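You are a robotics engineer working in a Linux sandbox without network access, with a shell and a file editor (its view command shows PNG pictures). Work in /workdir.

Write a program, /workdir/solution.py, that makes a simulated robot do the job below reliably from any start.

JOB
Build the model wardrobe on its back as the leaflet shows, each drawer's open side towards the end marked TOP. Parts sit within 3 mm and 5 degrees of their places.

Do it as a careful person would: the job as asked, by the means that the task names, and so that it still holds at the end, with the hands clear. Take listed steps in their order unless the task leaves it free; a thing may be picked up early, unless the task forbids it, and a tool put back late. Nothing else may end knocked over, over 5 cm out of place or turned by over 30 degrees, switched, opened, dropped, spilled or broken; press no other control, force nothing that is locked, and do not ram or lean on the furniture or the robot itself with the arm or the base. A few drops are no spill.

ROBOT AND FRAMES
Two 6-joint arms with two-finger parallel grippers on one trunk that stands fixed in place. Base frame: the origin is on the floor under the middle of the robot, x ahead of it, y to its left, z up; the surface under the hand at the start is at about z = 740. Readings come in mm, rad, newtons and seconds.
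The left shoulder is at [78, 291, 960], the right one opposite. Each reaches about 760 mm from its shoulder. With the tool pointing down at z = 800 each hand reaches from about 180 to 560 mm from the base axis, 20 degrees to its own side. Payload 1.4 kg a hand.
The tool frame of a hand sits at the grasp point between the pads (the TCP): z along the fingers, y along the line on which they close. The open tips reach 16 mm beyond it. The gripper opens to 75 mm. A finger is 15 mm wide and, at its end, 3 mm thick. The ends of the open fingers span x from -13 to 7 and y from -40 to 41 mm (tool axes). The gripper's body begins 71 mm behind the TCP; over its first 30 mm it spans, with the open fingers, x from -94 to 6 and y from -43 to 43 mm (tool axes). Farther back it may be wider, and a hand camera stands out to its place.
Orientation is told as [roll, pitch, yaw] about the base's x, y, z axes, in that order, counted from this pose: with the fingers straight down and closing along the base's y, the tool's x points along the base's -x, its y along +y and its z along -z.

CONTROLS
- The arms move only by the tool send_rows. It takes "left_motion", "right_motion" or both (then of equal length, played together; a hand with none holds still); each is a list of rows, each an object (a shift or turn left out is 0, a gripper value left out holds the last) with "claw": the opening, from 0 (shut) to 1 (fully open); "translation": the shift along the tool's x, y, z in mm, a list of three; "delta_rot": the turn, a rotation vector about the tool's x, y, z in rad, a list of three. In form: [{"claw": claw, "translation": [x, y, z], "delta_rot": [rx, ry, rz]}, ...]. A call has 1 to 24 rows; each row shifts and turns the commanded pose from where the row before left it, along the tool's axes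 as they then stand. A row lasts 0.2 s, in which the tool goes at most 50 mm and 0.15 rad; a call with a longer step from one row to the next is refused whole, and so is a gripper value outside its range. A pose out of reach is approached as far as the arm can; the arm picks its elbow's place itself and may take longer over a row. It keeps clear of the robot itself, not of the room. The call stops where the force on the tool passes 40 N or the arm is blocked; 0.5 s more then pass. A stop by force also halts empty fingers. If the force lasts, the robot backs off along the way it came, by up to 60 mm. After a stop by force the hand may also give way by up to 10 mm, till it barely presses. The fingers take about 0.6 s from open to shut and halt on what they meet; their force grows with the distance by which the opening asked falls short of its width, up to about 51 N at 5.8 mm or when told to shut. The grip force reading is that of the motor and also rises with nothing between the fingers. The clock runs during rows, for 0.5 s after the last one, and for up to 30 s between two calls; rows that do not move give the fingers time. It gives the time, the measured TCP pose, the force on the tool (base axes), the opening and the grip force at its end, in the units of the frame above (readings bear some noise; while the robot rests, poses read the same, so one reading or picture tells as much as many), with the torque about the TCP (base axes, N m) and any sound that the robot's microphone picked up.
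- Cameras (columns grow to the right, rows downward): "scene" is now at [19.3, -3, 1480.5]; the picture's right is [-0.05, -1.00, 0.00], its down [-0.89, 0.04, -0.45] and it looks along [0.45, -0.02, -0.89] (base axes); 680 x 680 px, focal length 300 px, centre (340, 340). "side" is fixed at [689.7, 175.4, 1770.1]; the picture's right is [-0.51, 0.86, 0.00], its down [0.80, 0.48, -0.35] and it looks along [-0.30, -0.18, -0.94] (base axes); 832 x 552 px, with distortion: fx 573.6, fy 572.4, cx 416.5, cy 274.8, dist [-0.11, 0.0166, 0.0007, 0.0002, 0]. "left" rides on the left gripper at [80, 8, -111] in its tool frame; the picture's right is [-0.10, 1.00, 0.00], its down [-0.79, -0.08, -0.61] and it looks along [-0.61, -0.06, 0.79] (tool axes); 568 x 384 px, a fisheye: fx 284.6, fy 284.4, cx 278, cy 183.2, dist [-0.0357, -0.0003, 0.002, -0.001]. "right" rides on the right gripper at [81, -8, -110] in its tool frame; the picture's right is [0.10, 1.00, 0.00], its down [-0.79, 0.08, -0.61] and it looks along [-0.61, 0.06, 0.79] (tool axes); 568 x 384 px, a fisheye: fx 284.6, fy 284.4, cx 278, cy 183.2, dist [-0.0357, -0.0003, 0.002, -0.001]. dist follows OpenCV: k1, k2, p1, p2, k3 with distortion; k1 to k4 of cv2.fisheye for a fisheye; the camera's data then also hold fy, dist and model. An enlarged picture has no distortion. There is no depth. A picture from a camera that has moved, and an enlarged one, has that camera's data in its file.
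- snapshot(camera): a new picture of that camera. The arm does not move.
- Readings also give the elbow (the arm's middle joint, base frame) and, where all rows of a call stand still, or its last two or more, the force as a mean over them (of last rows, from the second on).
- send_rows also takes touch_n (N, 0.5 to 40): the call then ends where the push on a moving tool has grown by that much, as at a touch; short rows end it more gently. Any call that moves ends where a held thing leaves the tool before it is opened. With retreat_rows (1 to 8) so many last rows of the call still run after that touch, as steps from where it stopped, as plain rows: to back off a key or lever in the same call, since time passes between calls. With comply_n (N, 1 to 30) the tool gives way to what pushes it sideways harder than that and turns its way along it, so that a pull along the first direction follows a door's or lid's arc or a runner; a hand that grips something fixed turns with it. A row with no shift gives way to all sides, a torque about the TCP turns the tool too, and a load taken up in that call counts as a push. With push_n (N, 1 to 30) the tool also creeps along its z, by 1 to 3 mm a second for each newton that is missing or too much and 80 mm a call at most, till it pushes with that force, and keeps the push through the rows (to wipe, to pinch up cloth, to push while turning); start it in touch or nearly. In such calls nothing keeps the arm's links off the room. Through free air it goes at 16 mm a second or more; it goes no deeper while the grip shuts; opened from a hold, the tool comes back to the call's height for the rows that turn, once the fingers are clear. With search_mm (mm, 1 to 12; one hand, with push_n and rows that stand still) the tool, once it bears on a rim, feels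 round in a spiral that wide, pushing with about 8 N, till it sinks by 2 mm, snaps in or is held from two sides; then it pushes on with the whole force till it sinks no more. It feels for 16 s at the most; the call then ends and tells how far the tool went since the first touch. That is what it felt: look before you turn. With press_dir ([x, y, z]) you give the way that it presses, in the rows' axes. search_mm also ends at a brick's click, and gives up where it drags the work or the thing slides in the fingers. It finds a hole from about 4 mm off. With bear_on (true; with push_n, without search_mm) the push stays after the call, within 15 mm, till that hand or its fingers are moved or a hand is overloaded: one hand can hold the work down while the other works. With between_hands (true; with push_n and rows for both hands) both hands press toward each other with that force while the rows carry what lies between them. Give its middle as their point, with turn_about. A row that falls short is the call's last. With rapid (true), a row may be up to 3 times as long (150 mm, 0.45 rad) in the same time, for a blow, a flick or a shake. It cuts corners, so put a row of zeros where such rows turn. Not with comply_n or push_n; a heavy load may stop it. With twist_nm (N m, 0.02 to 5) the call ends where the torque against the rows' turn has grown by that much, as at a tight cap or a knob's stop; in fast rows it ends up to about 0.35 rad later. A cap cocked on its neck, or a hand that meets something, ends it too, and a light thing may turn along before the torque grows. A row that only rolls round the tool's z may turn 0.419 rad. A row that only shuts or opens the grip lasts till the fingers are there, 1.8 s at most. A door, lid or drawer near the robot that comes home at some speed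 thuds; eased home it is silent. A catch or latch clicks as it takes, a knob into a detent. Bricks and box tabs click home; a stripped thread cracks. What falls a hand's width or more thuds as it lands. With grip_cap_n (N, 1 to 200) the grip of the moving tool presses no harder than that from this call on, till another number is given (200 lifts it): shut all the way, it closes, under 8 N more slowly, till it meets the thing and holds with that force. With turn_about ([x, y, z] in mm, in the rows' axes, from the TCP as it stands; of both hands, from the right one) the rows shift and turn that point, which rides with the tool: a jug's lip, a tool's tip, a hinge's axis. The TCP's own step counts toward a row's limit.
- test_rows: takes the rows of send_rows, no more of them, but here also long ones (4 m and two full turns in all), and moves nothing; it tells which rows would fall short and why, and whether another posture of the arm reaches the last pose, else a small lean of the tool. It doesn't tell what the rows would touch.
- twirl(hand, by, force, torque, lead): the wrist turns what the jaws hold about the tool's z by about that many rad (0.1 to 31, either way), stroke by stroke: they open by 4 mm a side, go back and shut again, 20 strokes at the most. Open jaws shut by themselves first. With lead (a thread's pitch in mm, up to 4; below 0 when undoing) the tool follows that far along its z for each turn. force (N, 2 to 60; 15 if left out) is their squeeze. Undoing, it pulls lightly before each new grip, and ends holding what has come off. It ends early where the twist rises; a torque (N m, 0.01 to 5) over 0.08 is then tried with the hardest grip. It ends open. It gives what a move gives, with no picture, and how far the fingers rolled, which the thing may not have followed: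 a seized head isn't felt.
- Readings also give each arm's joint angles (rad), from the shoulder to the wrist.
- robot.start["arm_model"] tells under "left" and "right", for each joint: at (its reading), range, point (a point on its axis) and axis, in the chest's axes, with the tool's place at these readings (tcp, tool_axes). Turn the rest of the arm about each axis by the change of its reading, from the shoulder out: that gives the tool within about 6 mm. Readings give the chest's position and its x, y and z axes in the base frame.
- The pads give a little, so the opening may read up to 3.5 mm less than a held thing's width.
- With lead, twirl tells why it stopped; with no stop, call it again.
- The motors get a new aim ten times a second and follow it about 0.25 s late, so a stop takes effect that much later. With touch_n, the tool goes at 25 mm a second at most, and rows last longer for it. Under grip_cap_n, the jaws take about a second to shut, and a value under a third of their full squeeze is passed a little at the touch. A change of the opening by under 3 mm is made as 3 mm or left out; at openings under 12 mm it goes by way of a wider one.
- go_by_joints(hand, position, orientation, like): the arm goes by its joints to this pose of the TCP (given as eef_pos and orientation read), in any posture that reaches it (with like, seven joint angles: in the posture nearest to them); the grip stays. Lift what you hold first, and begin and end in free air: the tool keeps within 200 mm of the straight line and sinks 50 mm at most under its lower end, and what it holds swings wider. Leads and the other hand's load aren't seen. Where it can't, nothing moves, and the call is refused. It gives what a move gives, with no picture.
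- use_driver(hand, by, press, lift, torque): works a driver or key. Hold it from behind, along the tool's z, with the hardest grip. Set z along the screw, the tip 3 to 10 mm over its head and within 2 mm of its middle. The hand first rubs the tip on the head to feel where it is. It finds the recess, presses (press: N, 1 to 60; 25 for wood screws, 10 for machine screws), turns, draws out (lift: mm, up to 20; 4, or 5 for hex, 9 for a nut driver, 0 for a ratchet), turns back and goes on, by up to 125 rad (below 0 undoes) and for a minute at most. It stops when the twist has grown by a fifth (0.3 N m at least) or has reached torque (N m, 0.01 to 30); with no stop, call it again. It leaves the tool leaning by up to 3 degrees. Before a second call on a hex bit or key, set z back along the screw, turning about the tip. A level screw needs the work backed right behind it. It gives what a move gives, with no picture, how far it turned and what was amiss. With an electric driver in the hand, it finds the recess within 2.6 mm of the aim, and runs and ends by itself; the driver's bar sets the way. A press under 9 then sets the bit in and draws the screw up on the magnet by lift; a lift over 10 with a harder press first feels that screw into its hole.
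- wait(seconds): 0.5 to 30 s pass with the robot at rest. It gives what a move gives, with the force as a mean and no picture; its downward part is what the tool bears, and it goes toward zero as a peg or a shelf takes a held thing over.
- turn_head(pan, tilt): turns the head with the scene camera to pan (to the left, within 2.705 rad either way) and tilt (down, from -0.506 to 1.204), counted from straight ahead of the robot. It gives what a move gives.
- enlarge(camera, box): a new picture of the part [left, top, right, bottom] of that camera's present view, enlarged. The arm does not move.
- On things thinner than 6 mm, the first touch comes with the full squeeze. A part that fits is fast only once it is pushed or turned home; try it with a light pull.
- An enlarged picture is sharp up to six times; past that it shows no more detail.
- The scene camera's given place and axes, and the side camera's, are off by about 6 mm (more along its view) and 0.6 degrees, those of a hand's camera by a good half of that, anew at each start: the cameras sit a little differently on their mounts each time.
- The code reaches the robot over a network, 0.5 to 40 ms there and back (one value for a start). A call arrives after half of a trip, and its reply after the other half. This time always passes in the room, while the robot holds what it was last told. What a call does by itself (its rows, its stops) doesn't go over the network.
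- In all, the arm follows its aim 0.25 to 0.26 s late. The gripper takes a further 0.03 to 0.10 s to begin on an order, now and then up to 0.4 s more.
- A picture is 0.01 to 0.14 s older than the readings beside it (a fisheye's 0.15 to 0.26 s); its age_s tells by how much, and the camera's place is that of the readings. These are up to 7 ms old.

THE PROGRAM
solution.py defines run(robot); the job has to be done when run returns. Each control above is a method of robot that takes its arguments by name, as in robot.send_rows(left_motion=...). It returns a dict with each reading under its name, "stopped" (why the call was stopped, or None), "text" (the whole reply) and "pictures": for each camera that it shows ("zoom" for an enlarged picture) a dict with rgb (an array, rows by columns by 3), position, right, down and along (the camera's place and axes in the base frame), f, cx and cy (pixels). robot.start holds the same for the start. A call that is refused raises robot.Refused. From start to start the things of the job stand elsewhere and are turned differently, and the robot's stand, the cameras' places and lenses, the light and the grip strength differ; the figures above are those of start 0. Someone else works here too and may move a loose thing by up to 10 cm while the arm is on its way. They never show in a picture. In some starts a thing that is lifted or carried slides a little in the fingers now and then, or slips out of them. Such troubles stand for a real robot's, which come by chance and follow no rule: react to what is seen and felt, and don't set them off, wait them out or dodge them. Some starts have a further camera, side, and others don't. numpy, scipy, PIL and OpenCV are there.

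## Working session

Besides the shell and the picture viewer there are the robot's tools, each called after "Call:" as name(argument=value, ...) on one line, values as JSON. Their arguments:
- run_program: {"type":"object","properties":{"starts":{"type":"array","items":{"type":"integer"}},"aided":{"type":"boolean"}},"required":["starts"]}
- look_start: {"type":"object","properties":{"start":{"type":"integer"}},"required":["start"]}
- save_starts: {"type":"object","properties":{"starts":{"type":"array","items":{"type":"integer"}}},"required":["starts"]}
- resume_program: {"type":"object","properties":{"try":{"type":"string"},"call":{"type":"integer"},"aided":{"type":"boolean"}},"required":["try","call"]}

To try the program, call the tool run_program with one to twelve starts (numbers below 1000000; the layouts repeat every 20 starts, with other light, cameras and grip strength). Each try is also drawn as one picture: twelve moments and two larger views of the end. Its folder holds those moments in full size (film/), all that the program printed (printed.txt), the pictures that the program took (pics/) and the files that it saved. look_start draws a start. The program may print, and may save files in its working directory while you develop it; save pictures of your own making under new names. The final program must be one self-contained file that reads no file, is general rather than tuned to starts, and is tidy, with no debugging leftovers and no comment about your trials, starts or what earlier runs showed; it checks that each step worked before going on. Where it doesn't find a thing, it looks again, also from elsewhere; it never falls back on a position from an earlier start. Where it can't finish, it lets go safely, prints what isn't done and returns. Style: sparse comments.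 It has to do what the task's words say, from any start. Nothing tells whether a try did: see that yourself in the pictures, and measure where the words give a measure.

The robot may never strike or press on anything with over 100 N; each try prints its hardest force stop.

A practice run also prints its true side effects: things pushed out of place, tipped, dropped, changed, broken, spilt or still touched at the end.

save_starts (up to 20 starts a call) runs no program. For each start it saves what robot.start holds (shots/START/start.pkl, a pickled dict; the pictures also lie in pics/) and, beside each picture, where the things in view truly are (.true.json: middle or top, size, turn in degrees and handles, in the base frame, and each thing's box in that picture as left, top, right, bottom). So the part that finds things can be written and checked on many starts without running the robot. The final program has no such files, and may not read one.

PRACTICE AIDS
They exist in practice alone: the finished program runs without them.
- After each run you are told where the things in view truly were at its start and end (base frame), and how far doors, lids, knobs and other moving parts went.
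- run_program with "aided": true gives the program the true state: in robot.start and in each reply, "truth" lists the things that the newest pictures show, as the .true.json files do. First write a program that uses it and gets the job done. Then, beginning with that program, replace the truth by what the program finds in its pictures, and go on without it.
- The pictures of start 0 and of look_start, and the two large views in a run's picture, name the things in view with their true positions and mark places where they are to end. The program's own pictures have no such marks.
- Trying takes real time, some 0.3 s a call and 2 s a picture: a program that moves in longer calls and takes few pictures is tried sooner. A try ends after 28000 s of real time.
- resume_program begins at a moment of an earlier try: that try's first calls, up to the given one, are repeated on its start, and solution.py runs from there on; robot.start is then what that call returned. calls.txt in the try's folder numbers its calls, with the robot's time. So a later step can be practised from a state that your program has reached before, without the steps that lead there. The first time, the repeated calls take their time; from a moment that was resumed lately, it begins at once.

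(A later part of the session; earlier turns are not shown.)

```bash
cd /workdir; cat src/h_job.py
```

```text
# ---------------------------------------------------------------- handling parts

ANY = np.inf
NEAR_EDGE = 216.0


class Handler:
    """Moves the arms about, and picks parts up and sets them down."""

    def __init__(self, bench):
        self.bench, self.planner = bench, Planner(bench)

    def park(self, *but):
        """Take the arms out of the way and out of the head's view, an empty hand first."""
        for arm in sorted(self.bench.arms, key=lambda a: a.held is not None):
            if not arm.parked and arm not in but:
                arm.follow(self.planner.route(arm, flat(250, 520 if arm.side == "left" else -560, 1000) @ DOWN))
                arm.parked = True

    def travel(self, arm, goal, gap=None, helper=None):
        self.park(arm, helper)
        arm.parked = False
        if gap is not None and abs(gap - arm.gap) > 2:
            arm.grip(gap)
        arm.follow(self.planner.route(arm, goal))

    def rise(self, arm, pace=8.0):
        """Go straight up until the hand and its load are above the build's height."""
        lowest = apply(arm.hand.local, hand_skin(round(arm.gap))[0])[:, 2].min()
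        if arm.held:
            lowest = min(lowest, arm.held.corners()[:, 2].min())
        if lowest < CRUISE - 8:
            arm.line(within_reach(arm, shifted(arm.hand.local, UP * (CRUISE - 5 - lowest)), -0.15), pace)

    def look_at_build(self, arm, suspects=(), learn=False):
        return self.bench.observe(arm, self.bench.build_corners(), suspects, learn)

    def look_at(self, arm, part, suspects=(), learn=False):
        return self.bench.observe(arm, part.corners(), suspects, learn)

    def warm_up(self, arm):
        """Calibrate the hand and its camera over the back panel, unless that is done."""
        x, y = self.bench.back.world[:2, 3]
        side = 1 if arm.side == "left" else -1
        for dy, z, yaw in ((60, 170, 0), (30, 130, -50), (90, 140, 25)):
            if not arm.warm and (len(arm.drift.marks) < 3 or not arm.calibrated):
                self.travel(arm, within_reach(arm, flat(min(x, 390), y + side * dy, TABLE + z, side * yaw * DEG) @ DOWN), OPEN)
                if not arm.calibrated:
                    self.bench.calibrate(arm)
                self.look_at_build(arm, learn=True)
        arm.warm = True

    def draw_near(self):
        """Pinch the back panel's near rim and pull the panel within easy reach."""
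        bench, back, arm = self.bench, self.bench.back, self.bench.arms[0]
        between_racks = np.mean([p.world[1, 3] for p in bench.parts if p.name.endswith("rack")])
        for _ in range(4):
            quarter = round(-heading(back.world) / ACROSS)
            inner, outer = (SIDE_Y + GROOVE, back.width / 2) if quarter % 2 else (END_X + GROOVE, back.length / 2)
            pull = np.r_[np.array([NEAR_EDGE + outer, between_racks]) - back.world[:2, 3], 0]
            dev.log("pull", pull, heading(back.world) / DEG)  # dev
            if pull[0] > -12:
                return
            hold = flat(0, 0, 0, quarter * ACROSS) @ flat(-(inner + outer) / 2, 0, BED + 17, -ACROSS) @ DOWN
            self.travel(arm, shifted(back.world @ hold, UP * 40), outer - inner + 6)
            for height in (12, 10, 0):
                self.look_at_build(arm, learn=True)
                arm.line(shifted(back.world @ hold, UP * height), 6)
                arm.trim(shifted(back.world @ hold, UP * height), np.diag(1 / sigma(1, 1.5)), rounds=4)
            arm.grip(0)
            dev.log("rim", arm.gap)  # dev
            start, reach, went = arm.hand.local, np.zeros(3), np.zeros(3)
            for _ in range(3):
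                if arm.gap > outer - inner - 4 and np.linalg.norm(pull - went) > 5:
                    reach += pull - went
                    arm.slide(shifted(start, went + (reach - went) * min(1, (np.linalg.norm(pull - went) + 40) / np.linalg.norm(reach - went))), 5)
                    went = (arm.hand.local - start)[:3, 3] * [1, 1, 0]
                    dev.log("pulled", arm.force, offset(start, arm.hand.local), offset(arm.read, arm.command))  # dev
            back.local = shifted(back.local, went)
            arm.relax()
            arm.grip(outer - inner + 6)
            arm.line(shifted(arm.hand.local, UP * 45))
            if not bench.find_build():
                raise Trouble("the back panel didn't follow the hand")

    def close_in(self, part, grip, way, above):
        """Bring the open fingers round a part, coming from the direction way, and shut them."""
        arm, planned = grip.arm, part.world
        for k, height in enumerate((above, 0, 0, 0, 0)):
            fit = self.look_at(arm, part, [part] * (k == 0), learn=k == 0)
            miss = offset(arm.hand.local, part.world @ grip.tool)
            dev.log("pick", part.name, height, fit.support(part), miss * [1, 1, 1, 57, 57, 57])  # dev
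            if k < 2 and part.tumbled and part.name not in BETWEEN and self.bench.turn_over(fit.views, part)[1]:
                raise Trouble(f"the {part.name} lies another way round")
            if fit.support(part)[0] < 0.5 or np.linalg.norm(offset(planned, part.world)[:3]) > 20:
                raise Trouble(f"the {part.name} is not where it was")
            if np.abs(miss / sigma(1.6, 1)).max() < 1 or k == 4:
                break
            where = shifted(part.world @ grip.tool, way * height)
            if k < 2:
                arm.line(where, 8)
            arm.trim(where, np.diag(1 / sigma((1, 1, 1.3) if k or part.tumbled else 2.5, 0.8)))
        arm.relax()
        arm.grip(0)
        dev.log("gripped", arm.gap)  # dev
        if not grip.width - 4.5 < arm.gap < grip.width + 2:
            raise Trouble(f"the fingers missed the {part.name}")

    def pick(self, part, grip, giver=None):
        arm, tool = grip.arm, part.world @ grip.tool
        gap = opening(grip.width, slack_for(part))
        way = part.world[:3, 2] if giver else unit(UP - tool[:3, 1] * tool[2, 1])
        above = min(((part.corners() - tool[:3, 3]) @ way).max(), 30) + 24
        self.travel(arm, shifted(tool, way * (above + 27)), gap, giver)
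        try:
            self.close_in(part, grip, way, above)
        except Trouble:
            arm.grip(gap)
            arm.line(shifted(arm.hand.local, way * max(above - (arm.hand.local - tool)[:3, 3] @ way, 1)), 6, free=False)
            raise
        held = centred(inv(arm.hand.local) @ part.world, grip.tool)
        part.rest(arm.hand, gripped(held), held)
        arm.held, arm.held_width = part, grip.width
        if giver:
            giver.held = None
            giver.grip(opening(giver.held_width, NARROW))
            giver.line(giver.hand.local @ pose((0, 0, -60)), 6, free=False)
            self.park(arm)
        else:
            arm.line(shifted(arm.hand.local, way * 20), 5, free=False)
            self.rise(arm, 12)
        fit = self.look_at(arm, part, [part], learn=True)
        dev.log("lifted", fit.support(part), twist(part.local @ grip.tool) * [1, 1, 1, 57, 57, 57])  # dev
        if fit.support(part)[0] < 0.5:
            raise Trouble(f"the {part.name} is not seen in the hand")

    def pass_on(self, giver, grip, where):
        part = giver.held
        self.warm_up(grip.arm)
        self.travel(giver, where @ inv(part.local))
        self.look_at(giver, part, [part], learn=True)
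        self.pick(part, grip, giver)

    def let_go(self, arm):
        arm.relax()
        arm.held.rest(None, SEATED)
        arm.held = None
        arm.grip(opening(arm.held_width, NARROW))

    def set_down(self, arm, spot):
        part = arm.held
        self.travel(arm, shifted(spot, UP * 25) @ inv(part.local))
        with contextlib.suppress(Trouble):
            self.look_at(arm, part, [part], learn=True)
        for height in (4, -1.5, -2.5, -3.5, -4.5):
            where = shifted(spot, UP * height) @ inv(part.local)
            arm.line(where, 4, free=height > 0)
            if height > 0:
                arm.trim(where, np.diag(1 / sigma((4, 4, 1.5), (0.5, 0.5, 3))))
            with contextlib.suppress(Trouble):
                self.look_at(arm, part)
            miss = offset(spot, part.world)
            dev.log("set down", height, miss * [1, 1, 1, 57, 57, 57])  # dev
            if miss[2] < 0.9 and np.abs(miss[3:5]).max() < 1.5 * DEG:
                break
        self.let_go(arm)
        part.rest(None, LYING if spot[2, 2] > 0.5 else FALLEN, moved(spot, miss * [1, 1, 0, 0, 0, 1]))
        self.rise(arm)

    def check_facing(self, arm):
        """Show a broad side of the drawer in the hand to the head, to see which side is open."""
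        bench, part = self.bench, arm.held
        for x, skew in ((360, 0), (400, 25), (400, -25)):
            shows = [flat(x, -130, CRUISE, (turn + skew) * DEG) @ inv(part.local) for turn in (90, -90)]
            self.travel(arm, within_reach(arm, max(shows, key=arm.linkage.room)))
            self.look_at_build(arm, [part], learn=True)
            part.facing_seen = bench.tell_facing([bench.overhead(part.corners())], part)
            if part.facing_seen:
                return
        raise Trouble("the drawer's open side doesn't show")


def present_grip(arm):
    return Grip(arm, inv(arm.held.local), arm.held_width, 0.0)


def centred(held, tool):
    """A part's pose in the hand once the shut fingers have squared it up between them."""
    miss = twist(held @ tool) * [1, 0, 1, 0, 1, 0]
    return pose(miss[:3], miss[3:]) @ inv(tool)


# ---------------------------------------------------------------- putting a part in

class Insertion:
    """A held part on its way into its opening, one end first.

    Lengths count from that end of the opening toward the other, and heights from the opening's edge.
    A goal is the inset of the first end and the heights of both.
    """

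    def __init__(self, handler, arm, place, end):
        self.handler, self.arm, self.back = handler, arm, handler.bench.back
        self.part = part = arm.held
        self.place, self.length = place, part.length
        self.corner = flat(end * part.length / 2, 0, 0, np.pi * (end > 0))
        self.depth = (DECK if part.name in SIDES else RIM) - place[2, 3]
        self.mouth = shifted(place, UP * self.depth) @ self.corner
        self.walls = [self.wall_at(x) for x in (0, part.length)]
        self.firm = self.walls[0] is None or self.walls[0].name not in SIDES
        self.aside = 0.0

    def wall_at(self, x):
        for wall in self.handler.bench.parts:
            if wall.place is not None and wall.name in WALLS and self.part.name not in SIDES:
                if box_distance(apply(inv(wall.place) @ self.mouth, [(x, 0, -1)]), wall.shape.hull[None]) < 1.5:
                    return wall

    def strays(self):
        """How far each end of the opening lies from its drawn place."""
        out = np.zeros((2, 3))
        for k, wall in enumerate(self.walls):
            if wall:
                point = (k * self.length, 0, 0)
                out[k] = apply(inv(self.mouth) @ wall.local @ inv(wall.place) @ self.mouth, point) - point
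        return out * [1, self.part.name not in HANDLED, 0]

    def tips(self):
        return apply(self.part.world @ self.corner, [(0, 0, 0), (self.length, 0, 0)])

    def ends(self):
        """Where the two lower ends of the part are, each from its end of the opening."""
        return apply(inv(self.back.world @ self.mouth), self.tips()) - [(0, 0, 0), (self.length, 0, 0)] - self.strays()

    def inset(self):
        return self.ends()[0, 0] + self.strays()[0, 0]

    def tool(self, inset, first, second, sway=0.0):
        a, b = self.strays()[:, 1] + self.aside + sway
        turn = pose(r=(0, 0, (b - a) / self.length)) @ pose(r=(0, np.arcsin((first - second) / self.length), 0))
        return self.back.world @ self.mouth @ pose((inset, a, first)) @ turn @ inv(self.part.local @ self.corner)

    def awkwardness(self):
        tool = self.tool(5, 20, 33)
        return 100 * (not self.firm) + min(strain(self.arm, tool), 50) + np.arccos(-tool[2, 2])

    def weights(self, along, sideways, height=1.8):
        """Scales for the tool's errors, from tolerances at the part's two ends."""
        axes, levers = (self.back.world @ self.mouth)[:3, :3].T, self.tips() - self.arm.hand.local[:3, 3]
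        rows = [(0, 0, along), (0, 1, sideways[0]), (1, 1, sideways[1]), (0, 2, height), (1, 2, height)]
        return np.array([np.r_[axes[a], np.cross(levers[k], axes[a])] / within for k, a, within in rows]
                        + [np.r_[0, 0, 0, axes[0]] / (0.8 * DEG)])

    def look(self, *what):
        self.handler.look_at_build(self.arm)
        dev.log(*what, self.ends().ravel(), self.strays()[:, :2].ravel(), self.arm.force)  # dev
        return self.ends()

    def check_walls(self):
        for wall in self.walls:
            if wall and wall.name in SIDES and abs(wall.error()[3]) > 5 * DEG:
                raise Trouble(f"the {wall.name} leans")

    def line_up(self, goal, sideways, touching=False):
        """Bring the part to a goal, with its ends in line within these tolerances."""
        for attempt in range(4):
            where = self.tool(*goal)
            if not attempt:
                self.arm.line(where, 3, free=not touching)
            self.arm.trim(where, self.weights(ANY if touching else 1.3, sideways), free=not touching)
            ends = self.look("line up", goal)
            if ((np.abs(ends[:, 1] - self.aside) < np.multiply(sideways, 1.3) + 0.1 * attempt).all()
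                    and (touching or abs(self.inset() - goal[0]) < 2) and np.abs(ends[:, 2] - goal[1:]).max() < 3):
                break
        self.check_walls()

    def work_in(self, goal, watch, passed):
        """Press toward a goal, feeling from side to side with the watched ends, until the part has passed."""
        sway = np.zeros(2)
        for attempt in range(4):
            where = self.tool(*goal, sway)
            self.arm.slide(where, 0.5) if attempt else self.arm.line(where, 2, free=False)
            ends = self.look("work in", goal, sway)
            if passed(ends):
                return True
            off = ends[watch, 1] - self.aside
            sway[watch] = -np.sign(off + 0.25 * np.sign(sway[watch])) * (1.8 + 0.9 * attempt)
        return False

    def gate(self, before, beyond, watch, passed, within=0.4):
        """Take the watched ends past an edge; while the second end is watched, the first is in touch."""
        touching = 1 in watch
        sideways = [within if k in watch else ANY if touching else 1.5 for k in (0, 1)]
        for _ in range(4):
            self.line_up(before, sideways, touching)
            if passed(self.ends()) or self.work_in(beyond, watch, passed):
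                return
        raise Trouble(f"the {self.part.name} doesn't go in")

    def lower(self, inset, height):
        self.arm.line(self.tool(inset, height, height), 4, free=False)
        return self.look("down", height)

    def bottom_out(self, inset):
        self.lower(inset, -self.depth / 2)
        ends = self.lower(inset, 0.5 - self.depth)
        for attempt in range(4):
            if ends[:, 2].max() < 2.5 - self.depth:
                break
            sway = -np.sign(ends[:, 1]) * 1.5 * attempt
            self.arm.slide(self.tool(inset, *[-self.depth - 1 - attempt] * 2, sway), 1)
            ends = self.look("bottom", sway)
        if ends[:, 2].max() > 5 - self.depth:
            raise Trouble(f"the {self.part.name} sticks")

    def into_groove(self):
        self.gate((2.5, 3, 10), (2.5, -4.5, 6), [0], lambda e: e[0, 2] < -1.5)
        self.gate((-2, -3, 4), (-2.5, -7, -7), [1], lambda e: e[:, 2].max() < -3.5)

    def into_slots(self):
        first, second = (-1.0, -2.0) if self.firm else (0.5, -0.7)
        self.line_up((7, 6, 21), (2, 2))
        self.gate((6, -6, 9), (first, -6, 9), [0], lambda e: e[0, 0] < 2.1 and e[0, 2] < -1.5)
        self.gate((second, -6, 5), (second, -8, -5), [1], lambda e: e[:, 2].max() < -1.5)
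        if self.firm:
            return self.bottom_out(-1.5)
        # Low down, a push on a side would lever it over: the board slides the last of the way by itself.
        for height in (-28, -44):
            self.lower(0, height)
            for _ in range(3):
                if abs(self.inset()) > 0.8:
                    self.arm.trim(self.tool(0, height, height), self.weights(0.5, (1.5, 1.5), 3), free=False)
                    self.look("centre")
            self.check_walls()
        self.arm.slide(self.tool(0, -54, -54), 3)
        if self.look("down", -54)[:, 2].max() > -45:
            raise Trouble(f"the {self.part.name} sticks")

    def into_bay(self):
        self.gate((5, 4, 15), (5, -5, 6), [0], lambda e: e[0, 2] < -1.5, 0.8)
        self.gate((-2, -5, 5), (-2, -6, -4), [1], lambda e: e[:, 2].max() < -1.5, 0.8)
        self.gate((-1.5, -5, -3), (-1.5, -18, -15), [0, 1], lambda e: e[:, 2].max() < -11, 0.5)
        self.bottom_out(-1.5)

    def onto_shelves(self):
        """Lay a door down a little off its place, on its neighbour if it has one, and slide it home."""
        outward, first = np.sign(self.mouth[1, 1]), self.mouth[1, 3] < HANGING_Y
        self.aside, rests = (3.5 * outward, -self.depth) if first else (-3.0 * outward, 3.8 - self.depth)
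        self.gate((6, 4, 16), (6, rests + 1, 7), [0], lambda e: e[0, 2] < -2, 1.0)
        self.gate((-2, rests + 1, 4), (-2, rests - 1, rests - 2), [1], lambda e: e[:, 2].max() < -2.5, 1.0)
        self.aside = 0.0
        for attempt in range(6):
            reach = -(1.5 + attempt) if first else 0.5 + 0.6 * attempt
            self.arm.slide(self.tool(-0.5, -0.5 - self.depth, -0.5 - self.depth, reach * outward), 0.8)
            ends = self.look("door", reach)
            if (ends[:, 1] * outward).max() < 0.2 if first else (ends[:, 1] * outward).min() > -0.6:
                break

    def carry_out(self):
        handler, arm, part = self.handler, self.arm, self.part
        handler.travel(arm, self.tool(6, 22, 35))
        handler.look_at_build(arm, [part], learn=True)
        dev.log("hover", self.ends().ravel())  # dev
        ways = {"drawer": self.into_bay, "door": self.onto_shelves} | dict.fromkeys(SIDES, self.into_groove)
        ways.get(part.name, self.into_slots)()
        handler.let_go(arm)
        part.settle_in(self.back, self.place)
        self.settle()
        handler.rise(arm)

    def settle(self):
        """See the part seated; rock a wall between the parted fingers until it has dropped into its groove."""
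        arm, part = self.arm, self.part
        middle = arm.hand.local
        for attempt in range(4):
            fit = self.handler.look_at_build(arm, [part])
            dev.log("settle", part.name, fit.support(part), part.error() * [1, 1, 1, 57, 57, 57])  # dev
            if part.seated() or part.name in SIDES or part.name not in WALLS:
                return
            middle = moved(middle, np.r_[middle[:3, 1] * apply(inv(middle), part.corners())[:, 1].mean(), 0, 0, 0])
            reach = (arm.gap - arm.held_width) / 2 + 2.5 + attempt
            for aside in (reach, -reach, 0):
                arm.line(middle @ pose((0, aside, 0)), 1.5, free=False)


# ---------------------------------------------------------------- the job

class Job(Handler):
    def __init__(self, bench):
        super().__init__(bench)
        self.target, self.upset, self.ready = None, False, False
        self.setbacks = collections.Counter()

    def open_steps(self):
        done = {p.step for p in self.bench.parts if p.place is not None}
        return [k for k in range(len(STEPS)) if k not in done]

    def prepare(self):
        bench = self.bench
        self.park()
        bench.face_table()
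        for name in ("left rack", "right rack", "back"):
            self.seek(name)
        self.warm_up(bench.arms[0])
        self.draw_near()
        self.inspect()
        self.ready = True

    def lookouts(self):
        """Sets of pictures of the table: the head's first, then each hand's from several places."""
        self.park()
        yield self.bench.tiles()
        for arm, side in zip(self.bench.arms, (1, -1)):
            for x, y in ((300, 330), (470, 200), (380, 480), (380, 30)):
                if not arm.held:
                    self.travel(arm, within_reach(arm, flat(x, side * y, TABLE + 230) @ DOWN), OPEN)
                    yield [arm.view(wide=True)]

    def seek(self, name):
        """Look for a kind of thing until one that is not yet built in is known."""
        lookouts = self.lookouts()
        while not any(p.name == name and p.place is None for p in self.bench.parts):
            views = next(lookouts, None)
            if views is None:
                raise Trouble(f"no {name} is to be seen")
            self.bench.take_stock(views)

    def retrieve(self, part):
        """Find where a dropped part has landed, from the head and then from close by."""
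        bench = self.bench
        rummage = bench.rummage(part)
        guess = rummage.spot([rummage.after], TABLE, 1)[0]
        top = bench.overhead(apply(guess, rummage.corners + 20 * np.sign(rummage.corners)))
        bench.missing.remove(part)
        bench.parts.append(part)
        bench.lay(part, guess)
        part.tumbled = True
        try:
            for arm in sorted((a for a in bench.arms if not a.held), key=lambda a: abs(a.linkage.base[1] - guess[1, 3])):
                self.warm_up(arm)
                for turn in (50, -40):
                    yaw = np.arctan2(*(guess[:3, 3] - arm.linkage.base)[1::-1]) - np.sign(arm.linkage.base[1]) * turn * DEG
                    self.travel(arm, within_reach(arm, flat(*guess[:2, 3], max(guess[2, 3], TABLE + 40) + 125, yaw) @ DOWN), OPEN)
                    self.look_at(arm, part, learn=True)
                    views = [top, arm.view(wide=True)]
                    if bench.identify(views, part, rummage.spot(views, TABLE, 4)):
                        return
            raise Trouble(f"the dropped {part.name} is not to be made out")
        except Trouble:
            bench.lose(part)
            raise

    def fetch(self, step):
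        name, place = STEPS[step]
        self.seek(name)
        free = [p for p in self.bench.parts if p.name == name and p.place is None]
        plans = [(p, self.planner.first_grip(p, place)) for p in [p for p in free if p.step == step] or free]
        self.target = free[0]
        if not any(grip for _, grip in plans):
            raise Trouble(f"no hand can take the {name} where it is")
        self.target, grip = min((plan for plan in plans if plan[1]), key=lambda plan: plan[1].cost)
        dev.log("PLAN", name, grip.arm.side, grip.cost, grip.tool[:3, 3], grip.tool[:3, 2], grip.tool[:3, 1])  # dev
        self.target.step = step
        self.warm_up(grip.arm)
        self.pick(self.target, grip)
        return grip.arm

    def advance(self):
        """Put the next part in, or get a better grip on it."""
        bench, planner = self.bench, self.planner
        arm = next((a for a in bench.arms if a.held), None) or self.fetch(self.open_steps()[0])
        part, place = arm.held, STEPS[arm.held.step][1]
        if part.name == "drawer" and not part.facing_seen and upright(present_grip(arm)):
            self.check_facing(arm)
        grip = present_grip(arm)
        if upright(grip) and (fitting := planner.grips(part, planner.goals(part, place), NARROW, [grip])):
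            place = inv(bench.back.world) @ fitting[0][1]
            min((Insertion(self, arm, place, end) for end in (-1, 1)), key=Insertion.awkwardness).carry_out()
            self.inspect()
        elif not upright(grip) and (plan := planner.hand_over(part, place, grip)):
            dev.log("PASS", plan[0], twist(plan[1].tool), twist(plan[2]))  # dev
            self.pass_on(arm, *plan[1:])
        else:
            self.set_down(arm, planner.resting_spot(part, place, grip))

    def inspect(self):
        """Check all that is built; stand leaning sides up, and mark what is out of its place as still to do."""
        bench = self.bench
        for _ in range(4):
            self.park()
            placed = bench.check_build()
            leaning = [p for p in placed if p.name in SIDES and abs(p.error()[3]) > 2 * DEG]
            if not leaning:
                break
            self.straighten(max(leaning, key=lambda p: abs(p.error()[3])))
        for part in placed:
            if not part.seated():
                dev.log("UNSEATED", part.name, part.error() * [1, 1, 1, 57, 57, 57])  # dev
                part.rest(bench.back, SEATED)
                self.setbacks[part.step] += 1
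        for part in bench.dropped():
            raise Trouble(f"the {part.name} is gone from its place")
        bench.remember()

    def straighten(self, side):
        """Push a leaning side upright with the shut fingers."""
        way = np.sign(side.error()[3])

        def beside(hold, angle, gap, height):
            top = apply(leaning(angle), (0, 0, side.height))[1]
            return self.bench.back.world @ side.place @ pose((0, top - way * (THICK / 2 + 4.5 + gap), side.height + height)) @ hold

        holds = [pose((x, 0, 0), (0, 0, turn)) @ pose(r=(0, lean * DEG, 0)) @ DOWN @ pose((0, 0, -16))
                 for x in (-30, 0, 30) for turn in (0, np.pi) for lean in (-15, 0, 15)]
        arm, hold = max(itertools.product([a for a in self.bench.arms if not a.held], holds),
                        key=lambda o: o[0].linkage.room(beside(o[1], 0, 0, 25)))
        self.warm_up(arm)
        self.travel(arm, beside(hold, side.error()[3], 5, 25), 0)
        for height in (7, -8):
            self.look_at_build(arm, [side], learn=height > 0)
            arm.line(beside(hold, side.error()[3], 5, height), 5)
            arm.trim(beside(hold, side.error()[3], 5, height), np.diag(1 / sigma(2, 2)))
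        for angle in (1, 0, -1):
            arm.line(beside(hold, angle * way * DEG, 0, -8), 2, free=False)
            self.look_at_build(arm, [side])
            dev.log("straighten", side.error() * [1, 1, 1, 57, 57, 57], arm.force)  # dev
            if side.error()[3] * way < 1.2 * DEG:
                break
        arm.line(beside(hold, 0, 4, -8), 4)
        self.rise(arm)

    def free_hand(self, arm):
        """After trouble: find out what the hand holds, and take it up and out of the work."""
        arm.relax()
        if part := arm.held:
            arm.grip(0)
            if not arm.grasps():
                arm.held = None
                self.bench.lose(part)
        elif 1.5 < arm.gap < OPEN and arm.shut:
            arm.grip(min(arm.gap + 10, OPEN))
        self.rise(arm, 5)

    def recover(self):
        bench = self.bench
        for arm in bench.arms:
            self.free_hand(arm)
        self.park()
        if bench.back and not bench.find_build():
            raise Trouble("the back panel is not to be seen")
        if self.target in bench.parts and self.target.place is None and not any(a.held for a in bench.arms):
            bench.confirm(self.target)
        if bench.missing:
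            bench.take_stock(bench.tiles())
        for part in bench.dropped():
            self.park()
            self.retrieve(part)
        if self.ready:
            if not any(p.step is not None for p in bench.parts):
                self.draw_near()
            self.inspect()
        self.upset = False

    def build(self):
        while steps := self.open_steps() or self.upset * [len(STEPS)]:
            if self.setbacks[steps[0]] > 6 or len(STEPS) - len(steps) >= dev.opts.get("upto", 99):
                return
            dev.checkpoint(self, (steps[0], self.upset))  # dev
            try:
                self.recover() if self.upset else self.advance() if self.ready else self.prepare()
                self.setbacks[steps[0]] += 0.2
            except Trouble as trouble:
                dev.log("TROUBLE", trouble)  # dev
                print(f"Setback: {trouble}.")
                self.setbacks[steps[0]] += 1
                self.upset = True

    def finish(self):
        """Leave both hands empty and clear of the work, and say what is not done."""
        for arm in self.bench.arms:
            try:
                self.free_hand(arm)
                if part := arm.held:
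                    self.set_down(arm, self.planner.resting_spot(part, None, present_grip(arm)))
                self.park()
            except Trouble as trouble:
                print(f"The {arm.side} hand is not clear: {trouble}.")
        undone = [STEPS[k][0] for k in self.open_steps()]
        print("Not done: " + ", ".join(undone) + "." if undone else "The wardrobe is built.")


def run(robot):
    job = Job(Bench(robot))
    job.build()
    job.finish()
```

```bash
cd /workdir; cat src/f_bench.py src/c_model.py
```

```text
# ---------------------------------------------------------------- the bench as the cameras see it

REGION = (170, 790, -620, 520)
KIT = ["left rack", "right rack", "back", "stand"] + ["door"] * 2 + ["drawer"] * 3
# For each kind of thing: the turns to try, the grid's pitch and how many candidates to check.
SEARCHES = {"left rack": ((-0.4, 0.4), 4, 3), "right rack": ((-0.4, 0.4), 4, 3), "back": ((-np.pi, np.pi), 3, 3),
            "stand": ((-0.5, 0.5), 2, 3), "door": ((-np.pi, np.pi), 3, 8), "drawer": ((0, np.pi), 2, 6)}

# How far a part strays from its expected pose as a rule, and how far to search when it isn't there.
Freedom = collections.namedtuple("Freedom", "play roam")
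FIXED = Freedom(sigma((0.2, 0.2, 0.05), (0.01, 0.01, 0.05)), None)
LYING = Freedom(sigma((0.5, 0.5, 0.1), (0.02, 0.02, 0.2)), sigma((5, 5, 0.01), (0.01, 0.01, 2.5)))
IN_RACK = Freedom(sigma((2, 0.4, 0.2), (1, 0.1, 0.2)), sigma((6, 0.3, 0.1), (2, 0.05, 0.1)))
WOBBLY = Freedom(sigma((0.6, 0.4, 0.2), (1.0, 0.1, 0.2)), sigma((0.5, 0.3, 0.3), (6, 0.02, 0.1)))
FALLEN = Freedom(sigma(1, 1), sigma(3, 3))
SEATED = Freedom(sigma((0.6, 0.5, 0.25), (0.6, 0.1, 0.25)), sigma((1, 0.5, 4), (1, 1.5, 0.3)))


def gripped(local):
    """Between the pads a part can slide along them, and turn about the line on which they close."""
    shut = np.abs(local[1, :3]) > 0.7
    return Freedom(sigma(np.where(shut, 0.15, 0.5), np.where(shut, 0.4, 0.2)),
                   sigma(np.where(shut, 0.3, 4), np.where(shut, 3, 0.3)))


def leaning(angle):
    """How a board stands in its groove when it leans by this angle."""
    foot = -np.sign(angle) * THICK / 2
    slid = np.sign(angle) * max((DECK - BED) * np.tan(abs(angle)) - (GROOVE - THICK / 2), 0)
    return pose((0, foot + slid, 0), (angle, 0, 0)) @ pose((0, -foot, 0))


class Part(Frame):
    """A body with the pose that it is expected near, and how far it may stray from that."""

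    def __init__(self, name, local, parent=None):
        super().__init__(local, parent, SHAPES[name], name)
        self.length, self.width, self.height = self.shape.hull[1] - self.shape.hull[0]
        self.seat, self.freedom, self.home = local, IN_RACK if parent else LYING, (parent, local)
        self.place, self.step, self.facing_seen, self.tumbled = None, None, False, False
        self.load = [Part(kind, flat(*at), self) for kind, *at in RACKED.get(name, [])]

    def error(self):
        return twist(inv(self.place) @ self.local)

    def expected(self):
        if self.freedom is WOBBLY:
            return self.place @ leaning(self.error()[3])
        if self.freedom is LYING:
            turn = self.local[:2, :3] @ self.seat[:2, :3].T
            shift = self.local[:2, 3] - self.seat[:2, 3]
            return moved(self.seat, np.r_[shift, 0, 0, 0, np.arctan2(turn[1, 0] - turn[0, 1], np.trace(turn))])
        return self.seat

    def rest(self, parent, freedom, seat=None):
        self.hang_on(parent)
        self.freedom, self.place = freedom, None
        self.local = self.seat = self.local if seat is None else seat

    def settle_in(self, back, place):
        self.rest(back, WOBBLY if self.name in SIDES else SEATED, place)
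        self.place = place

    def seated(self):
        middle, error = (0, 0, self.height / 2), inv(self.place) @ self.local
        shift = (apply(error, middle) - middle) * [0.4 if self.name in BETWEEN else 1, 1, 1]
        return np.linalg.norm(shift) < 2.4 and np.linalg.norm(rotvec(error) * [self.name != "rail", 1, 1]) < 3 * DEG

    def flip(self, axis):
        """Turn the model over about one of its own axes."""
        middle = block(self.name)[0]
        turn = pose(middle, np.pi * np.eye(3)[axis]) @ pose(-middle)
        self.local, self.seat = self.local @ turn, self.seat @ turn

    def corners(self):
        return apply(self.world, list(itertools.product(*self.shape.hull.T)))


class Bench:
    def __init__(self, robot):
        self.robot, self.rng = robot, np.random.default_rng(0)
        self.arms = [Arm(robot, side) for side in ("left", "right")]
        self.head = Frame(np.eye(4))
        self.eye = Frame(np.eye(4), self.head)
        self.plinth = Frame(np.eye(4), shape=PLINTH)
        self.parts, self.back, self.before = [], None, None
        self.missing = [Part(name, flat(0, 0, TABLE)) for name in KIT]

    def limbs(self, *but):
        return [b for arm in self.arms if arm not in but for b in [arm.hand] + arm.links]

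    def bodies(self):
        return self.parts + [self.plinth] + self.limbs()

    def obstacles(self, *but):
        return [b for b in self.parts + [self.plinth] if b not in but]

    def build_corners(self, margin=0):
        spans = (-128 - margin, 128 + margin), (-115 - margin, 115 + margin), (10, 80)
        return apply(self.back.world, list(itertools.product(*spans)))

    def face_table(self):
        self.robot.turn_head(pan=0.0, tilt=1.08)
        picture = self.robot.snapshot(camera="scene")["pictures"]["scene"]
        self.head.local = camera_pose(picture)
        self.whole = View(picture, self.eye)

    def overhead(self, points):
        """An enlarged picture from the head that shows the points."""
        uv = self.whole.project(points)
        side = int(np.clip(np.ptp(uv, axis=0).max() + 10, 114, 680))
        left, top = np.clip((uv.min(0) + uv.max(0) - side) / 2, 0, 680 - side).astype(int).tolist()
        picture = self.robot.enlarge(camera="scene", box=[left, top, left + side, top + side])["pictures"]["zoom"]
        self.head.local = camera_pose(picture)
        return View(picture, self.eye)

    def overview(self):
        return self.overhead(np.array(list(itertools.product(REGION[:2], REGION[2:], [TABLE]))))

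    def tiles(self):
        ys = np.linspace(REGION[2], REGION[3], 4)
        return [self.overhead(np.array(list(itertools.product(xs, (y0 - 15, y1 + 15), (TABLE, TABLE + 70)))))
                for xs in ((REGION[0], 560), (440, REGION[1])) for y0, y1 in zip(ys, ys[1:])]

    def in_view(self, views):
        def shows(view, part):
            uv = view.project(part.corners())
            return (uv.max(0) > 0).all() and (uv.min(0) < view.size).all()
        return [p for p in self.parts if any(shows(v, p) for v in views)]

    def adjust(self, views, loose=None, prior=None):
        """Fit all that the views show; loose widens the play of what may have moved."""
        wanted = self.in_view(views)
        spread = {p: p.freedom.play for p in wanted} | (loose or {})
        return Fit(views, wanted, self.bodies(), spread, {p: p.expected() for p in wanted} | (prior or {}))

    def hunt(self, views, frame, spread, reach=30):
        """Search for one frame by the edges that move with it."""
        wanted = [p for p in self.in_view(views) if any((frame in p.chain()) != (frame in v.frame.chain()) for v in views)]
        search(views, wanted, self.bodies(), {frame: spread}, self.rng, reach)

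    def improve(self, fit, views, frame, spread, loose, prior, coarse=False):
        """Search for a frame, and keep the new fit if clearly more edges agree with it."""
        before = {f: f.local for f in fit.frames + [frame]}
        if coarse:
            self.hunt([v.halved() for v in views], frame, spread, 45)
        self.hunt(views, frame, spread / (3 if coarse else 1), 40)
        trial = self.adjust(views, loose | {frame: spread / 2}, prior | {frame: frame.local})
        dev.log("      improve", frame.name, fit.worth(), trial.worth(), offset(before[frame], frame.local) * [1, 1, 1, 57, 57, 57])  # dev
        sunk = isinstance(frame, Part) and frame.place is not None and frame.error()[2] < -1.5
        if trial.worth() > fit.worth() + 12 and not sunk:
            if isinstance(frame, Part) and frame.freedom is not LYING and frame.freedom is not WOBBLY:
                frame.seat = frame.local
            prior[frame] = frame.expected() if isinstance(frame, Part) else frame.local
            return trial
        for f, T in before.items():
            f.local = T
        return fit

    def review(self, fit, views, loose, prior, suspects=()):
        """Search for the parts that don't show where they are expected."""
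        for part in sorted(self.in_view(views), key=lambda p: len(p.chain())):
            share, found = fit.support(part)
            doubtful = share < (0.6 if part.freedom is SEATED else 0.8) and fit.tried(part) - found > 14
            if part.freedom.roam is not None and (part in suspects or doubtful):
                fit = self.improve(fit, views, part, part.freedom.roam, loose, prior)
        return fit

    def observe(self, arm, points, suspects=(), learn=False):
        """Look with the head and the hand, and bring the hand and all that is in view up to date."""
        dev.before(self, arm, points, suspects, learn)  # dev
        views = top, own = self.overhead(points), arm.view()
        guess = arm.hand.local
        doubt = np.repeat(np.linalg.norm(arm.drift.predict(arm.read)[1].reshape(2, 3), axis=1) / 1.4, 3)
        loose, prior = {arm.hand: doubt * 1.5 if learn else sigma(1.2, 0.35)}, {arm.hand: guess}
        helpers = [a for a in self.arms if a is not arm and a.held and not a.parked]
        loose |= {a.hand: sigma(1.5, 0.4) for a in helpers}
        if doubt[0] > 3:
            self.hunt([own.halved()], arm.hand, doubt * 0.7, 45)
        if learn:
            self.hunt([own], arm.hand, sigma(1.8, 0.5))
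        fit = self.adjust(views, loose, prior)
        if fit.support(view=own)[0] < 0.7:
            fit = self.improve(fit, views, arm.hand, sigma(1.8, 0.5), loose, prior)
        fit = self.review(fit, views, loose, prior, suspects)
        if fit.support(view=own)[0] < 0.6:
            fit = self.review(self.improve(fit, views, arm.hand, np.maximum(doubt, sigma(5, 1.5)), loose, prior, True), views, loose, prior)
        share, found = fit.support(view=own)
        dev.observed(self, arm, fit, top, own, guess)  # dev
        if share < 0.55 or found < 25:
            arm.hand.local = guess
            raise Trouble("the hand camera's picture doesn't match the bench")
        if arm.held and np.abs(twist(inv(arm.held.seat) @ arm.held.local) / arm.held.freedom.play).max() > 2.5:
            arm.held.seat = arm.held.local
        arm.sighted(learn)
        for helper in helpers:
            helper.sighted(False)
        return fit

    def calibrate(self, arm):
        """Find where the camera sits on the hand, by the open fingers in its picture."""
        tips, mount = Frame(np.eye(4), arm.hand, FINGERTIPS), arm.eye.local
        view = arm.view()
        search([view], [tips], [tips], {arm.eye: sigma(2.5, 0.3)}, self.rng)
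        fit = Fit([view], [tips], [tips], {arm.eye: sigma(3, 0.35)}, {arm.eye: mount})
        arm.calibrated = fit.support()[0] > 0.6
        dev.log("mount", arm.side, fit.support(), offset(mount, arm.eye.local))  # dev
        if not arm.calibrated:
            arm.eye.local = mount

    def tint(self, views, part, points):
        """How yellow the part looks at some points of its own."""
        points, values = apply(part.world, points), []
        for view in views:
            uv = view.project(points)
            uv = uv[view.inside(uv) & ~hidden(view.frame.world[:3, 3], points, self.bodies())]
            _, green, blue = view.picture["rgb"][tuple(uv.round().astype(int).T[::-1])].astype(float).T
            values.extend((green - blue) / (green + blue + 1))
        return np.median(values) if values else np.nan

    def has_handle(self, views, part):
        """Whether a brass handle stands where the model has it."""
        top = part.height - 14
        y, reach = (-15, 22) if part.name == "door" else (0, 13)
        xs = np.linspace(-reach, reach, 7)
        handle = [(x, y + dy, part.height) for x in xs for dy in (-1.5, 1.5)]
        face = [(x * 2.4, dy, top) for x in xs[[0, 1, 5, 6]] for dy in (-10, 0, 10)]
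        return self.tint(views, part, handle) > self.tint(views, part, face) + 0.06

    def shows(self, fit, views, part, share, whole=False):
        support, found = fit.support(None if whole else part)
        return support > share and found > 20 and (part.name not in HANDLED or self.has_handle(views, part))

    def discover(self, views, root):
        """Put root where the views show it, at its present height and tilt, with all that hangs on it."""
        yaws, cell, tries = SEARCHES[root.name]
        group = [p for p in self.parts if root in p.chain()]
        others = [b for b in self.bodies() if b not in group]
        kept, best = root.local, None
        tall = root.name.endswith("rack")
        for T in Survey(views, REGION, others, cell).spot(root, group[tall:], tries, yaws):
            root.local = T
            spread = {root: sigma((3, 3, 0.3 if self.back else 4), (0.3, 0.3, 1.5))}
            search(views, group, self.bodies(), spread, self.rng, 14)
            fit = Fit(views, group, self.bodies(), spread)
            if self.shows(fit, views, root, best[0] if best else 0.55 if root.step is None else 0.8, True):
                best = fit.support()[0], root.local
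        root.local = best[1] if best else kept
        dev.log("discover", root.name, best and best[0], root.local[:3, 3], heading(root.local) / DEG)  # dev
        return best is not None

    def is_near(self, views, part, spread):
        """Whether the views show the part about where it is put."""
        self.hunt(views, part, spread, 45)
        if part.freedom is not LYING and part.freedom is not WOBBLY:
            part.seat = part.local
        fit = self.adjust(views, {part: spread})
        dev.log("near?", part.name, fit.support(part), part.local[:3, 3])  # dev
        return self.shows(fit, views, part, 0.78)

    def find(self, views, part):
        """Look for a thing in its place in the build, in its rack, and standing on the table."""
        if part.step is not None:
            part.settle_in(self.back, STEPS[part.step][1])
            if self.is_near(views, part, part.freedom.roam):
                return True
        if part.home[0]:
            part.rest(part.home[0], IN_RACK, part.home[1])
            if self.is_near(views, part, IN_RACK.roam * [3, 1, 1, 1, 1, 1]):
                return True
        part.rest(None, LYING, flat(0, 0, TABLE))
        return part.name in KIT and self.discover(views, part)

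    def lose(self, part):
        self.parts.remove(part)
        self.missing.append(part)
        part.facing_seen = False

    def dropped(self):
        return [p for p in self.missing if p.step is not None]

    def remember(self):
        """Keep a picture of the table, to tell later where a dropped part has landed."""
        self.before = self.overview(), {p: Frame(p.world, shape=p.shape) for p in self.parts}

    def rummage(self, part):
        picture, places = self.before
        return Rummage(picture, self.overview(), [places[p] for p in places if p is part] + self.limbs(), block(part.name)[1], self.rng)

    def lay(self, part, T):
        """Put a fallen part with the middle of its block at a pose."""
        roll = np.arctan2(-T[2, 1], T[2, 2]) * (part.name == "rail")
        part.rest(None, FALLEN, T @ pose(r=(roll, 0, 0)) @ pose(-block(part.name)[0]))

    def turn_over(self, views, part):
        """Flip the part's model if it clearly fits better so, or as well and upright; gives the fit and whether it did."""
        start, tries = (part.local, part.seat), []
        for axis in (None, 0, 1, 2):
            part.local, part.seat = start
            if axis is not None:
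                part.flip(axis)
            fit = Fit(views, [part], self.bodies(), {part: part.freedom.play})
            upright = 4 * part.world[2, 2] * (part.name in REVERSIBLE)
            tries.append((fit.worth() + upright + 6 * (axis is None), fit, axis, part.local, part.seat))
        dev.log("flips", part.name, [round(t[0]) for t in tries])  # dev
        _, fit, axis, part.local, part.seat = max(tries, key=lambda t: t[0])
        return fit, axis is not None

    def identify(self, views, part, guesses):
        """Take the guess that the views bear out best, and tell whether they do so well."""
        tries = []
        for T in guesses:
            self.lay(part, T)
            search(views, [part], self.bodies(), {part: sigma(1.5, 1.5)}, self.rng, 14)
            tries.append((self.turn_over(views, part)[0], part.local))
        fit, T = max(tries, key=lambda t: t[0].worth())
        part.rest(None, FALLEN, T)
        dev.log("identify", part.name, *["%.2f/%d" % fit.support(view=v) for v in views], twist(T) * [1, 1, 1, 57.3, 57.3, 57.3])  # dev
        [dev.shown(fit, v, k) for k, v in enumerate(views)]  # dev
        return all(fit.support(view=v)[0] > 0.6 and fit.support(view=v)[1] > 15 for v in views)

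    def confirm(self, part):
        """Count a loose part as lost unless the head sees it where it should be."""
        views = [self.overhead(part.corners())]
        if not self.shows(self.review(self.adjust(views), views, {}, {}, [part]), views, part, 0.7):
            self.lose(part)

    def take_stock(self, views):
        """Look in the views for every thing that is missing."""
        for part in list(self.missing):
            self.parts += [part] + part.load
            if not self.find(views, part):
                del self.parts[-1 - len(part.load):]
                continue
            self.missing.remove(part)
            if part.name == "back":
                self.back = part
                roots = {p: sigma((20, 20, 0.01), (0.002, 0.002, 5)) for p in self.parts if p.parent is None}
                self.adjust(views, roots | {self.eye: sigma(6, 0.6)})
            if part.name == "drawer" and part.place is None:
                self.tell_facing(views, part)
        self.adjust(views)
        for part in self.parts:
            if part.name in RACKED:
                part.rest(None, FIXED, part.expected())

    def find_build(self):
        """Bring the back panel's pose up to date; tells whether the head sees it."""
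        views = [self.overhead(self.build_corners(25))]
        for spread in (1, 3, 10):
            self.hunt(views, self.back, sigma((spread, spread, 0.01), (0.01, 0.01, spread / 3)), 45)
            fit = self.adjust(views, {self.back: sigma((10, 10, 0.05), (0.02, 0.02, 3))})
            if fit.support(self.back)[0] > 0.75:
                return True
        return self.discover(self.tiles(), self.back)

    def check_build(self):
        """Bring the built parts up to date from the head's view, and return those that are there."""
        views = [self.overhead(self.build_corners())]
        placed = [p for p in self.parts if p.place is not None]
        fit = self.review(self.adjust(views), views, {}, {}, [p for p in placed if p.name in SIDES])
        dev.shown(fit, views[0])  # dev
        dev.log("built", *["%.2f/%d" % fit.support(p) for p in placed])  # dev
        for part in placed:
            if fit.support(part)[0] < 0.35 and fit.tried(part) > 30:
                dev.log("GONE", part.name)  # dev
                self.lose(part)
        return [p for p in placed if p in self.parts]

    def tell_facing(self, views, drawer):
        """Turn a drawer's model so that it opens where the views show a dark inside; tells whether they settle it."""
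        others = [b for b in self.bodies() if b is not drawer]
        for view, side in itertools.product(views, (1, -1)):
            eye = view.frame.world[:3, 3]
            points = apply(drawer.world, list(itertools.product(np.linspace(-30, 30, 13), [side * 18.3], np.linspace(8, 48, 8))))
            uv = view.project(points)
            uv = uv[view.inside(uv) & ~hidden(eye, points, others)]
            if side * unit(eye - points.mean(0)) @ drawer.world[:3, 1] > 0.22 and len(uv) > 0.8 * len(points):
                dark, light = np.percentile(view.colours(uv).mean(1), (8, 92))
                dev.log("facing", side, dark / light)  # dev
                if not 0.62 < dark / light < 0.78:
                    if (dark / light < 0.7) != (side > 0):
                        drawer.flip(2)
                    return True
        return False


# ---------------------------------------------------------------- the kit

TABLE = 740.0
BED, DECK, RIM, SHELF_HEIGHT = 8.0, 14.5, 75.9, 52.6
THICK, THIN, PLAY, SLOT = 8.85, 5.7, 1.05, 3.0
SIDE_Y, END_X, DIVIDER_Y = 107.63, 114.68, -22.0
LONG_X, SHORT_X, RAIL_X, RAIL_Z = (-70.1, 75.1), (-69.05, -25.05, 19.05, 65.1), 43.1, 44.0


def slotted(length, slots):
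    holes = [box(x - (w + PLAY) / 2, x + (w + PLAY) / 2, s * (THICK / 2 - SLOT), s * THICK, z - BED, RIM)
             for x, w, s, z in slots]
    return Shape([box(-length / 2, length / 2, -THICK / 2, THICK / 2, 0, RIM - BED)], holes)


def shelf(length):
    return Shape([box(-length / 2, length / 2, -THIN / 2, THIN / 2, 0, SHELF_HEIGHT)])


def hanging_slots(side):
    return [(x, THIN, side, DECK) for x in LONG_X] + [(RAIL_X, 8.0, side, RAIL_Z)]


def drawer_slots(side):
    return [(x, THIN, side, DECK) for x in SHORT_X]


def end_slots(side):
    return [(x, THICK, side, 0) for x in (-END_X, END_X)]


def rack(gaps):
    solids = [box(-108, 108, -77, 77, 0, 7.5)] + [box(s * 51.4, s * 94.9, -77, 77, 7.5, 21.1) for s in (-1, 1)]
    return Shape(solids, [box(-200, 200, y - w / 2 - 0.6, y + w / 2 + 0.6, 7.5, 99) for y, w in gaps])


GROOVE = 5.05
SHAPES = {
    "back": Shape([box(-132, 132, -119, 119, 0, DECK)],
                  [box(-125.8, 125.8, y - GROOVE, y + GROOVE, BED, 99) for y in (-SIDE_Y, SIDE_Y)]
                  + [box(x - GROOVE, x + GROOVE, -SIDE_Y, SIDE_Y, BED, 99) for x in (-END_X, END_X)]
                  + [box(-END_X, END_X, DIVIDER_Y - GROOVE, DIVIDER_Y + GROOVE, BED, 99)]),
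    "hanging side": slotted(250, end_slots(-1) + hanging_slots(-1)),
    "drawer side": slotted(250, end_slots(1) + drawer_slots(1)),
    "floor": slotted(211.5, [(DIVIDER_Y, THICK, -1, 0)]),
    "roof": slotted(211.5, [(DIVIDER_Y, THICK, 1, 0)]),
    "divider": slotted(225.4, hanging_slots(1) + drawer_slots(-1)),
    "rail": Rod(125.6, 4.0),
    "long shelf": shelf(125.6),
    "short shelf": shelf(81.5),
    "drawer": Shape([box(-37.55, 37.55, -18.25, 18.25, 0, 58.2), box(-15.9, 15.9, -3.75, 3.75, 58.2, 72.2)],
                    [box(-33.8, 33.8, -15.0, 99, 3, 52.6)]),
    "door": Shape([box(-109.65, 109.65, -29.75, 29.75, 0, 3.8), box(-26, 26, -18.65, -11.15, 3.8, 17.8)]),
    "left rack": rack([(-60, THICK), (-20, THICK), (20, THICK), (60, THIN)]),
    "right rack": rack([(60, THICK), (20, THICK), (-20, THIN), (-60, THIN)]),
    "stand": Shape([box(-45, 45, -12, 12, 0, 5.4)] + [box(s * 33.2, s * 43, -12, 12, 5.4, 23.7) for s in (-1, 1)],
                   [box(-99, 99, -5, 5, 18, 99)]),
}

RACKED = {
    "left rack": [("hanging side", 0, -60, 8), ("floor", 0, -20, 8), ("roof", 0, 20, 8),
                  ("long shelf", -76, 60, 8), ("long shelf", 76, 60, 8)],
    "right rack": [("divider", 0, 60, 8), ("drawer side", 0, 20, 8)]
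                  + [("short shelf", x, y, 8) for x in (-73, 73) for y in (-20, -60)],
    "stand": [("rail", 0, 0, 18)],
}
HANDLED = ("drawer", "door")
REVERSIBLE = ("rail", "long shelf", "short shelf")
BETWEEN = REVERSIBLE + ("drawer",)
SIDES = ("hanging side", "drawer side")
WALLS = SIDES + ("roof", "floor", "divider")


def block(name):
    """The middle and the half sizes of a part, less its handle."""
    low, high = SHAPES[name].hull - [[0], [14 * (name in HANDLED)]] * UP
    return (low + high) / 2, (high - low) / 2


# The leaflet's steps. Places are in the back panel's frame, whose x points to the end marked TOP.
HANGING_Y, DRAWER_Y = (SIDE_Y + DIVIDER_Y) / 2, (DIVIDER_Y - SIDE_Y) / 2
ACROSS = 90 * DEG
STEPS = ([("hanging side", flat(0, SIDE_Y, BED)), ("drawer side", flat(0, -SIDE_Y, BED)),
          ("roof", flat(END_X, 0, BED, ACROSS)), ("floor", flat(-END_X, 0, BED, ACROSS)),
          ("divider", flat(0, DIVIDER_Y, BED)), ("rail", flat(RAIL_X, HANGING_Y, RAIL_Z, ACROSS))]
         + [("long shelf", flat(x, HANGING_Y, DECK, ACROSS)) for x in LONG_X[::-1]]
         + [("short shelf", flat(x, DRAWER_Y, DECK, ACROSS)) for x in SHORT_X[::-1]]
         + [("drawer", flat(x, DRAWER_Y, DECK, -ACROSS)) for x in (-3.0, -47.05, -91.1)]
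         + [("door", flat(0, HANGING_Y + s * 30.2, DECK + SHELF_HEIGHT, (1 - s) * ACROSS)) for s in (-1, 1)])


# ---------------------------------------------------------------- the robot's own shape

OPEN = 75.0
PLINTH = Shape([box(-100, 151, -470, 470, 700, 895)], drawn=False)
# Slices of a finger: from z, to z, farthest x, thickness.
FINGER = [(16, 6, -13, 5), (6, -4, -21, 7.5), (-4, -14, -30, 11), (-14, -24, -41, 15),
          (-24, -36, -56, 19), (-36, -48, -80, 23), (-48, -64, -95, 25)]
WRIST = [box(-95, 7, -42, 42, -85, -58), box(-73, -15, -29, 29, -190, -85),
         box(-15, 64, -8, 8, -124, -110), box(66, 100, -17, 17, -130, -98)]
LINKS = [(pose(), [box(-35, 299, -36, 36, -35, 35)]),
         (pose(r=(0, 0.24, 0)), [box(-30, 45, -37, 37, -30, 84), box(45, 200, -24, 24, 34, 84), box(200, 272, -30, 30, 30, 88)]),
         (pose(), [box(-30, 30, -30, 30, -100, 0), box(30, 65, -30, 30, -104, -44)])]
FINGERTIPS = Lines([np.array(edge) * [1, s, 1] for s in (-1, 1) for edge in (
    [(7, 40, 16), (5.1, 46, -8.5)], [(5.1, 46, -8.5), (5, 53, -25)],
    [(7, 37.5, 16), (-4.5, 37.5, 15.9)], [(-4.5, 37.5, 15.9), (-33.2, 37.5, -20)])])


def fingers(gap):
    return [box(x, 7, s * gap / 2, s * (gap / 2 + t), z0, z1) for z0, z1, x, t in FINGER for s in (-1, 1)]


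@functools.cache
def hand_shape(gap):
    return Shape([b + [[-1.5], [1.5]] for b in fingers(gap) + WRIST], drawn=False)


@functools.cache
def hand_skin(gap):
    """Points on the hand, and the room that each of them needs."""
    fine, coarse = skin(fingers(gap)[:8], 6), skin(fingers(gap)[8:] + [b + [[-6], [6]] for b in WRIST], 16)
    return np.r_[fine, coarse], np.r_[np.full(len(fine), 1.0), np.full(len(coarse), 8.0)]
```

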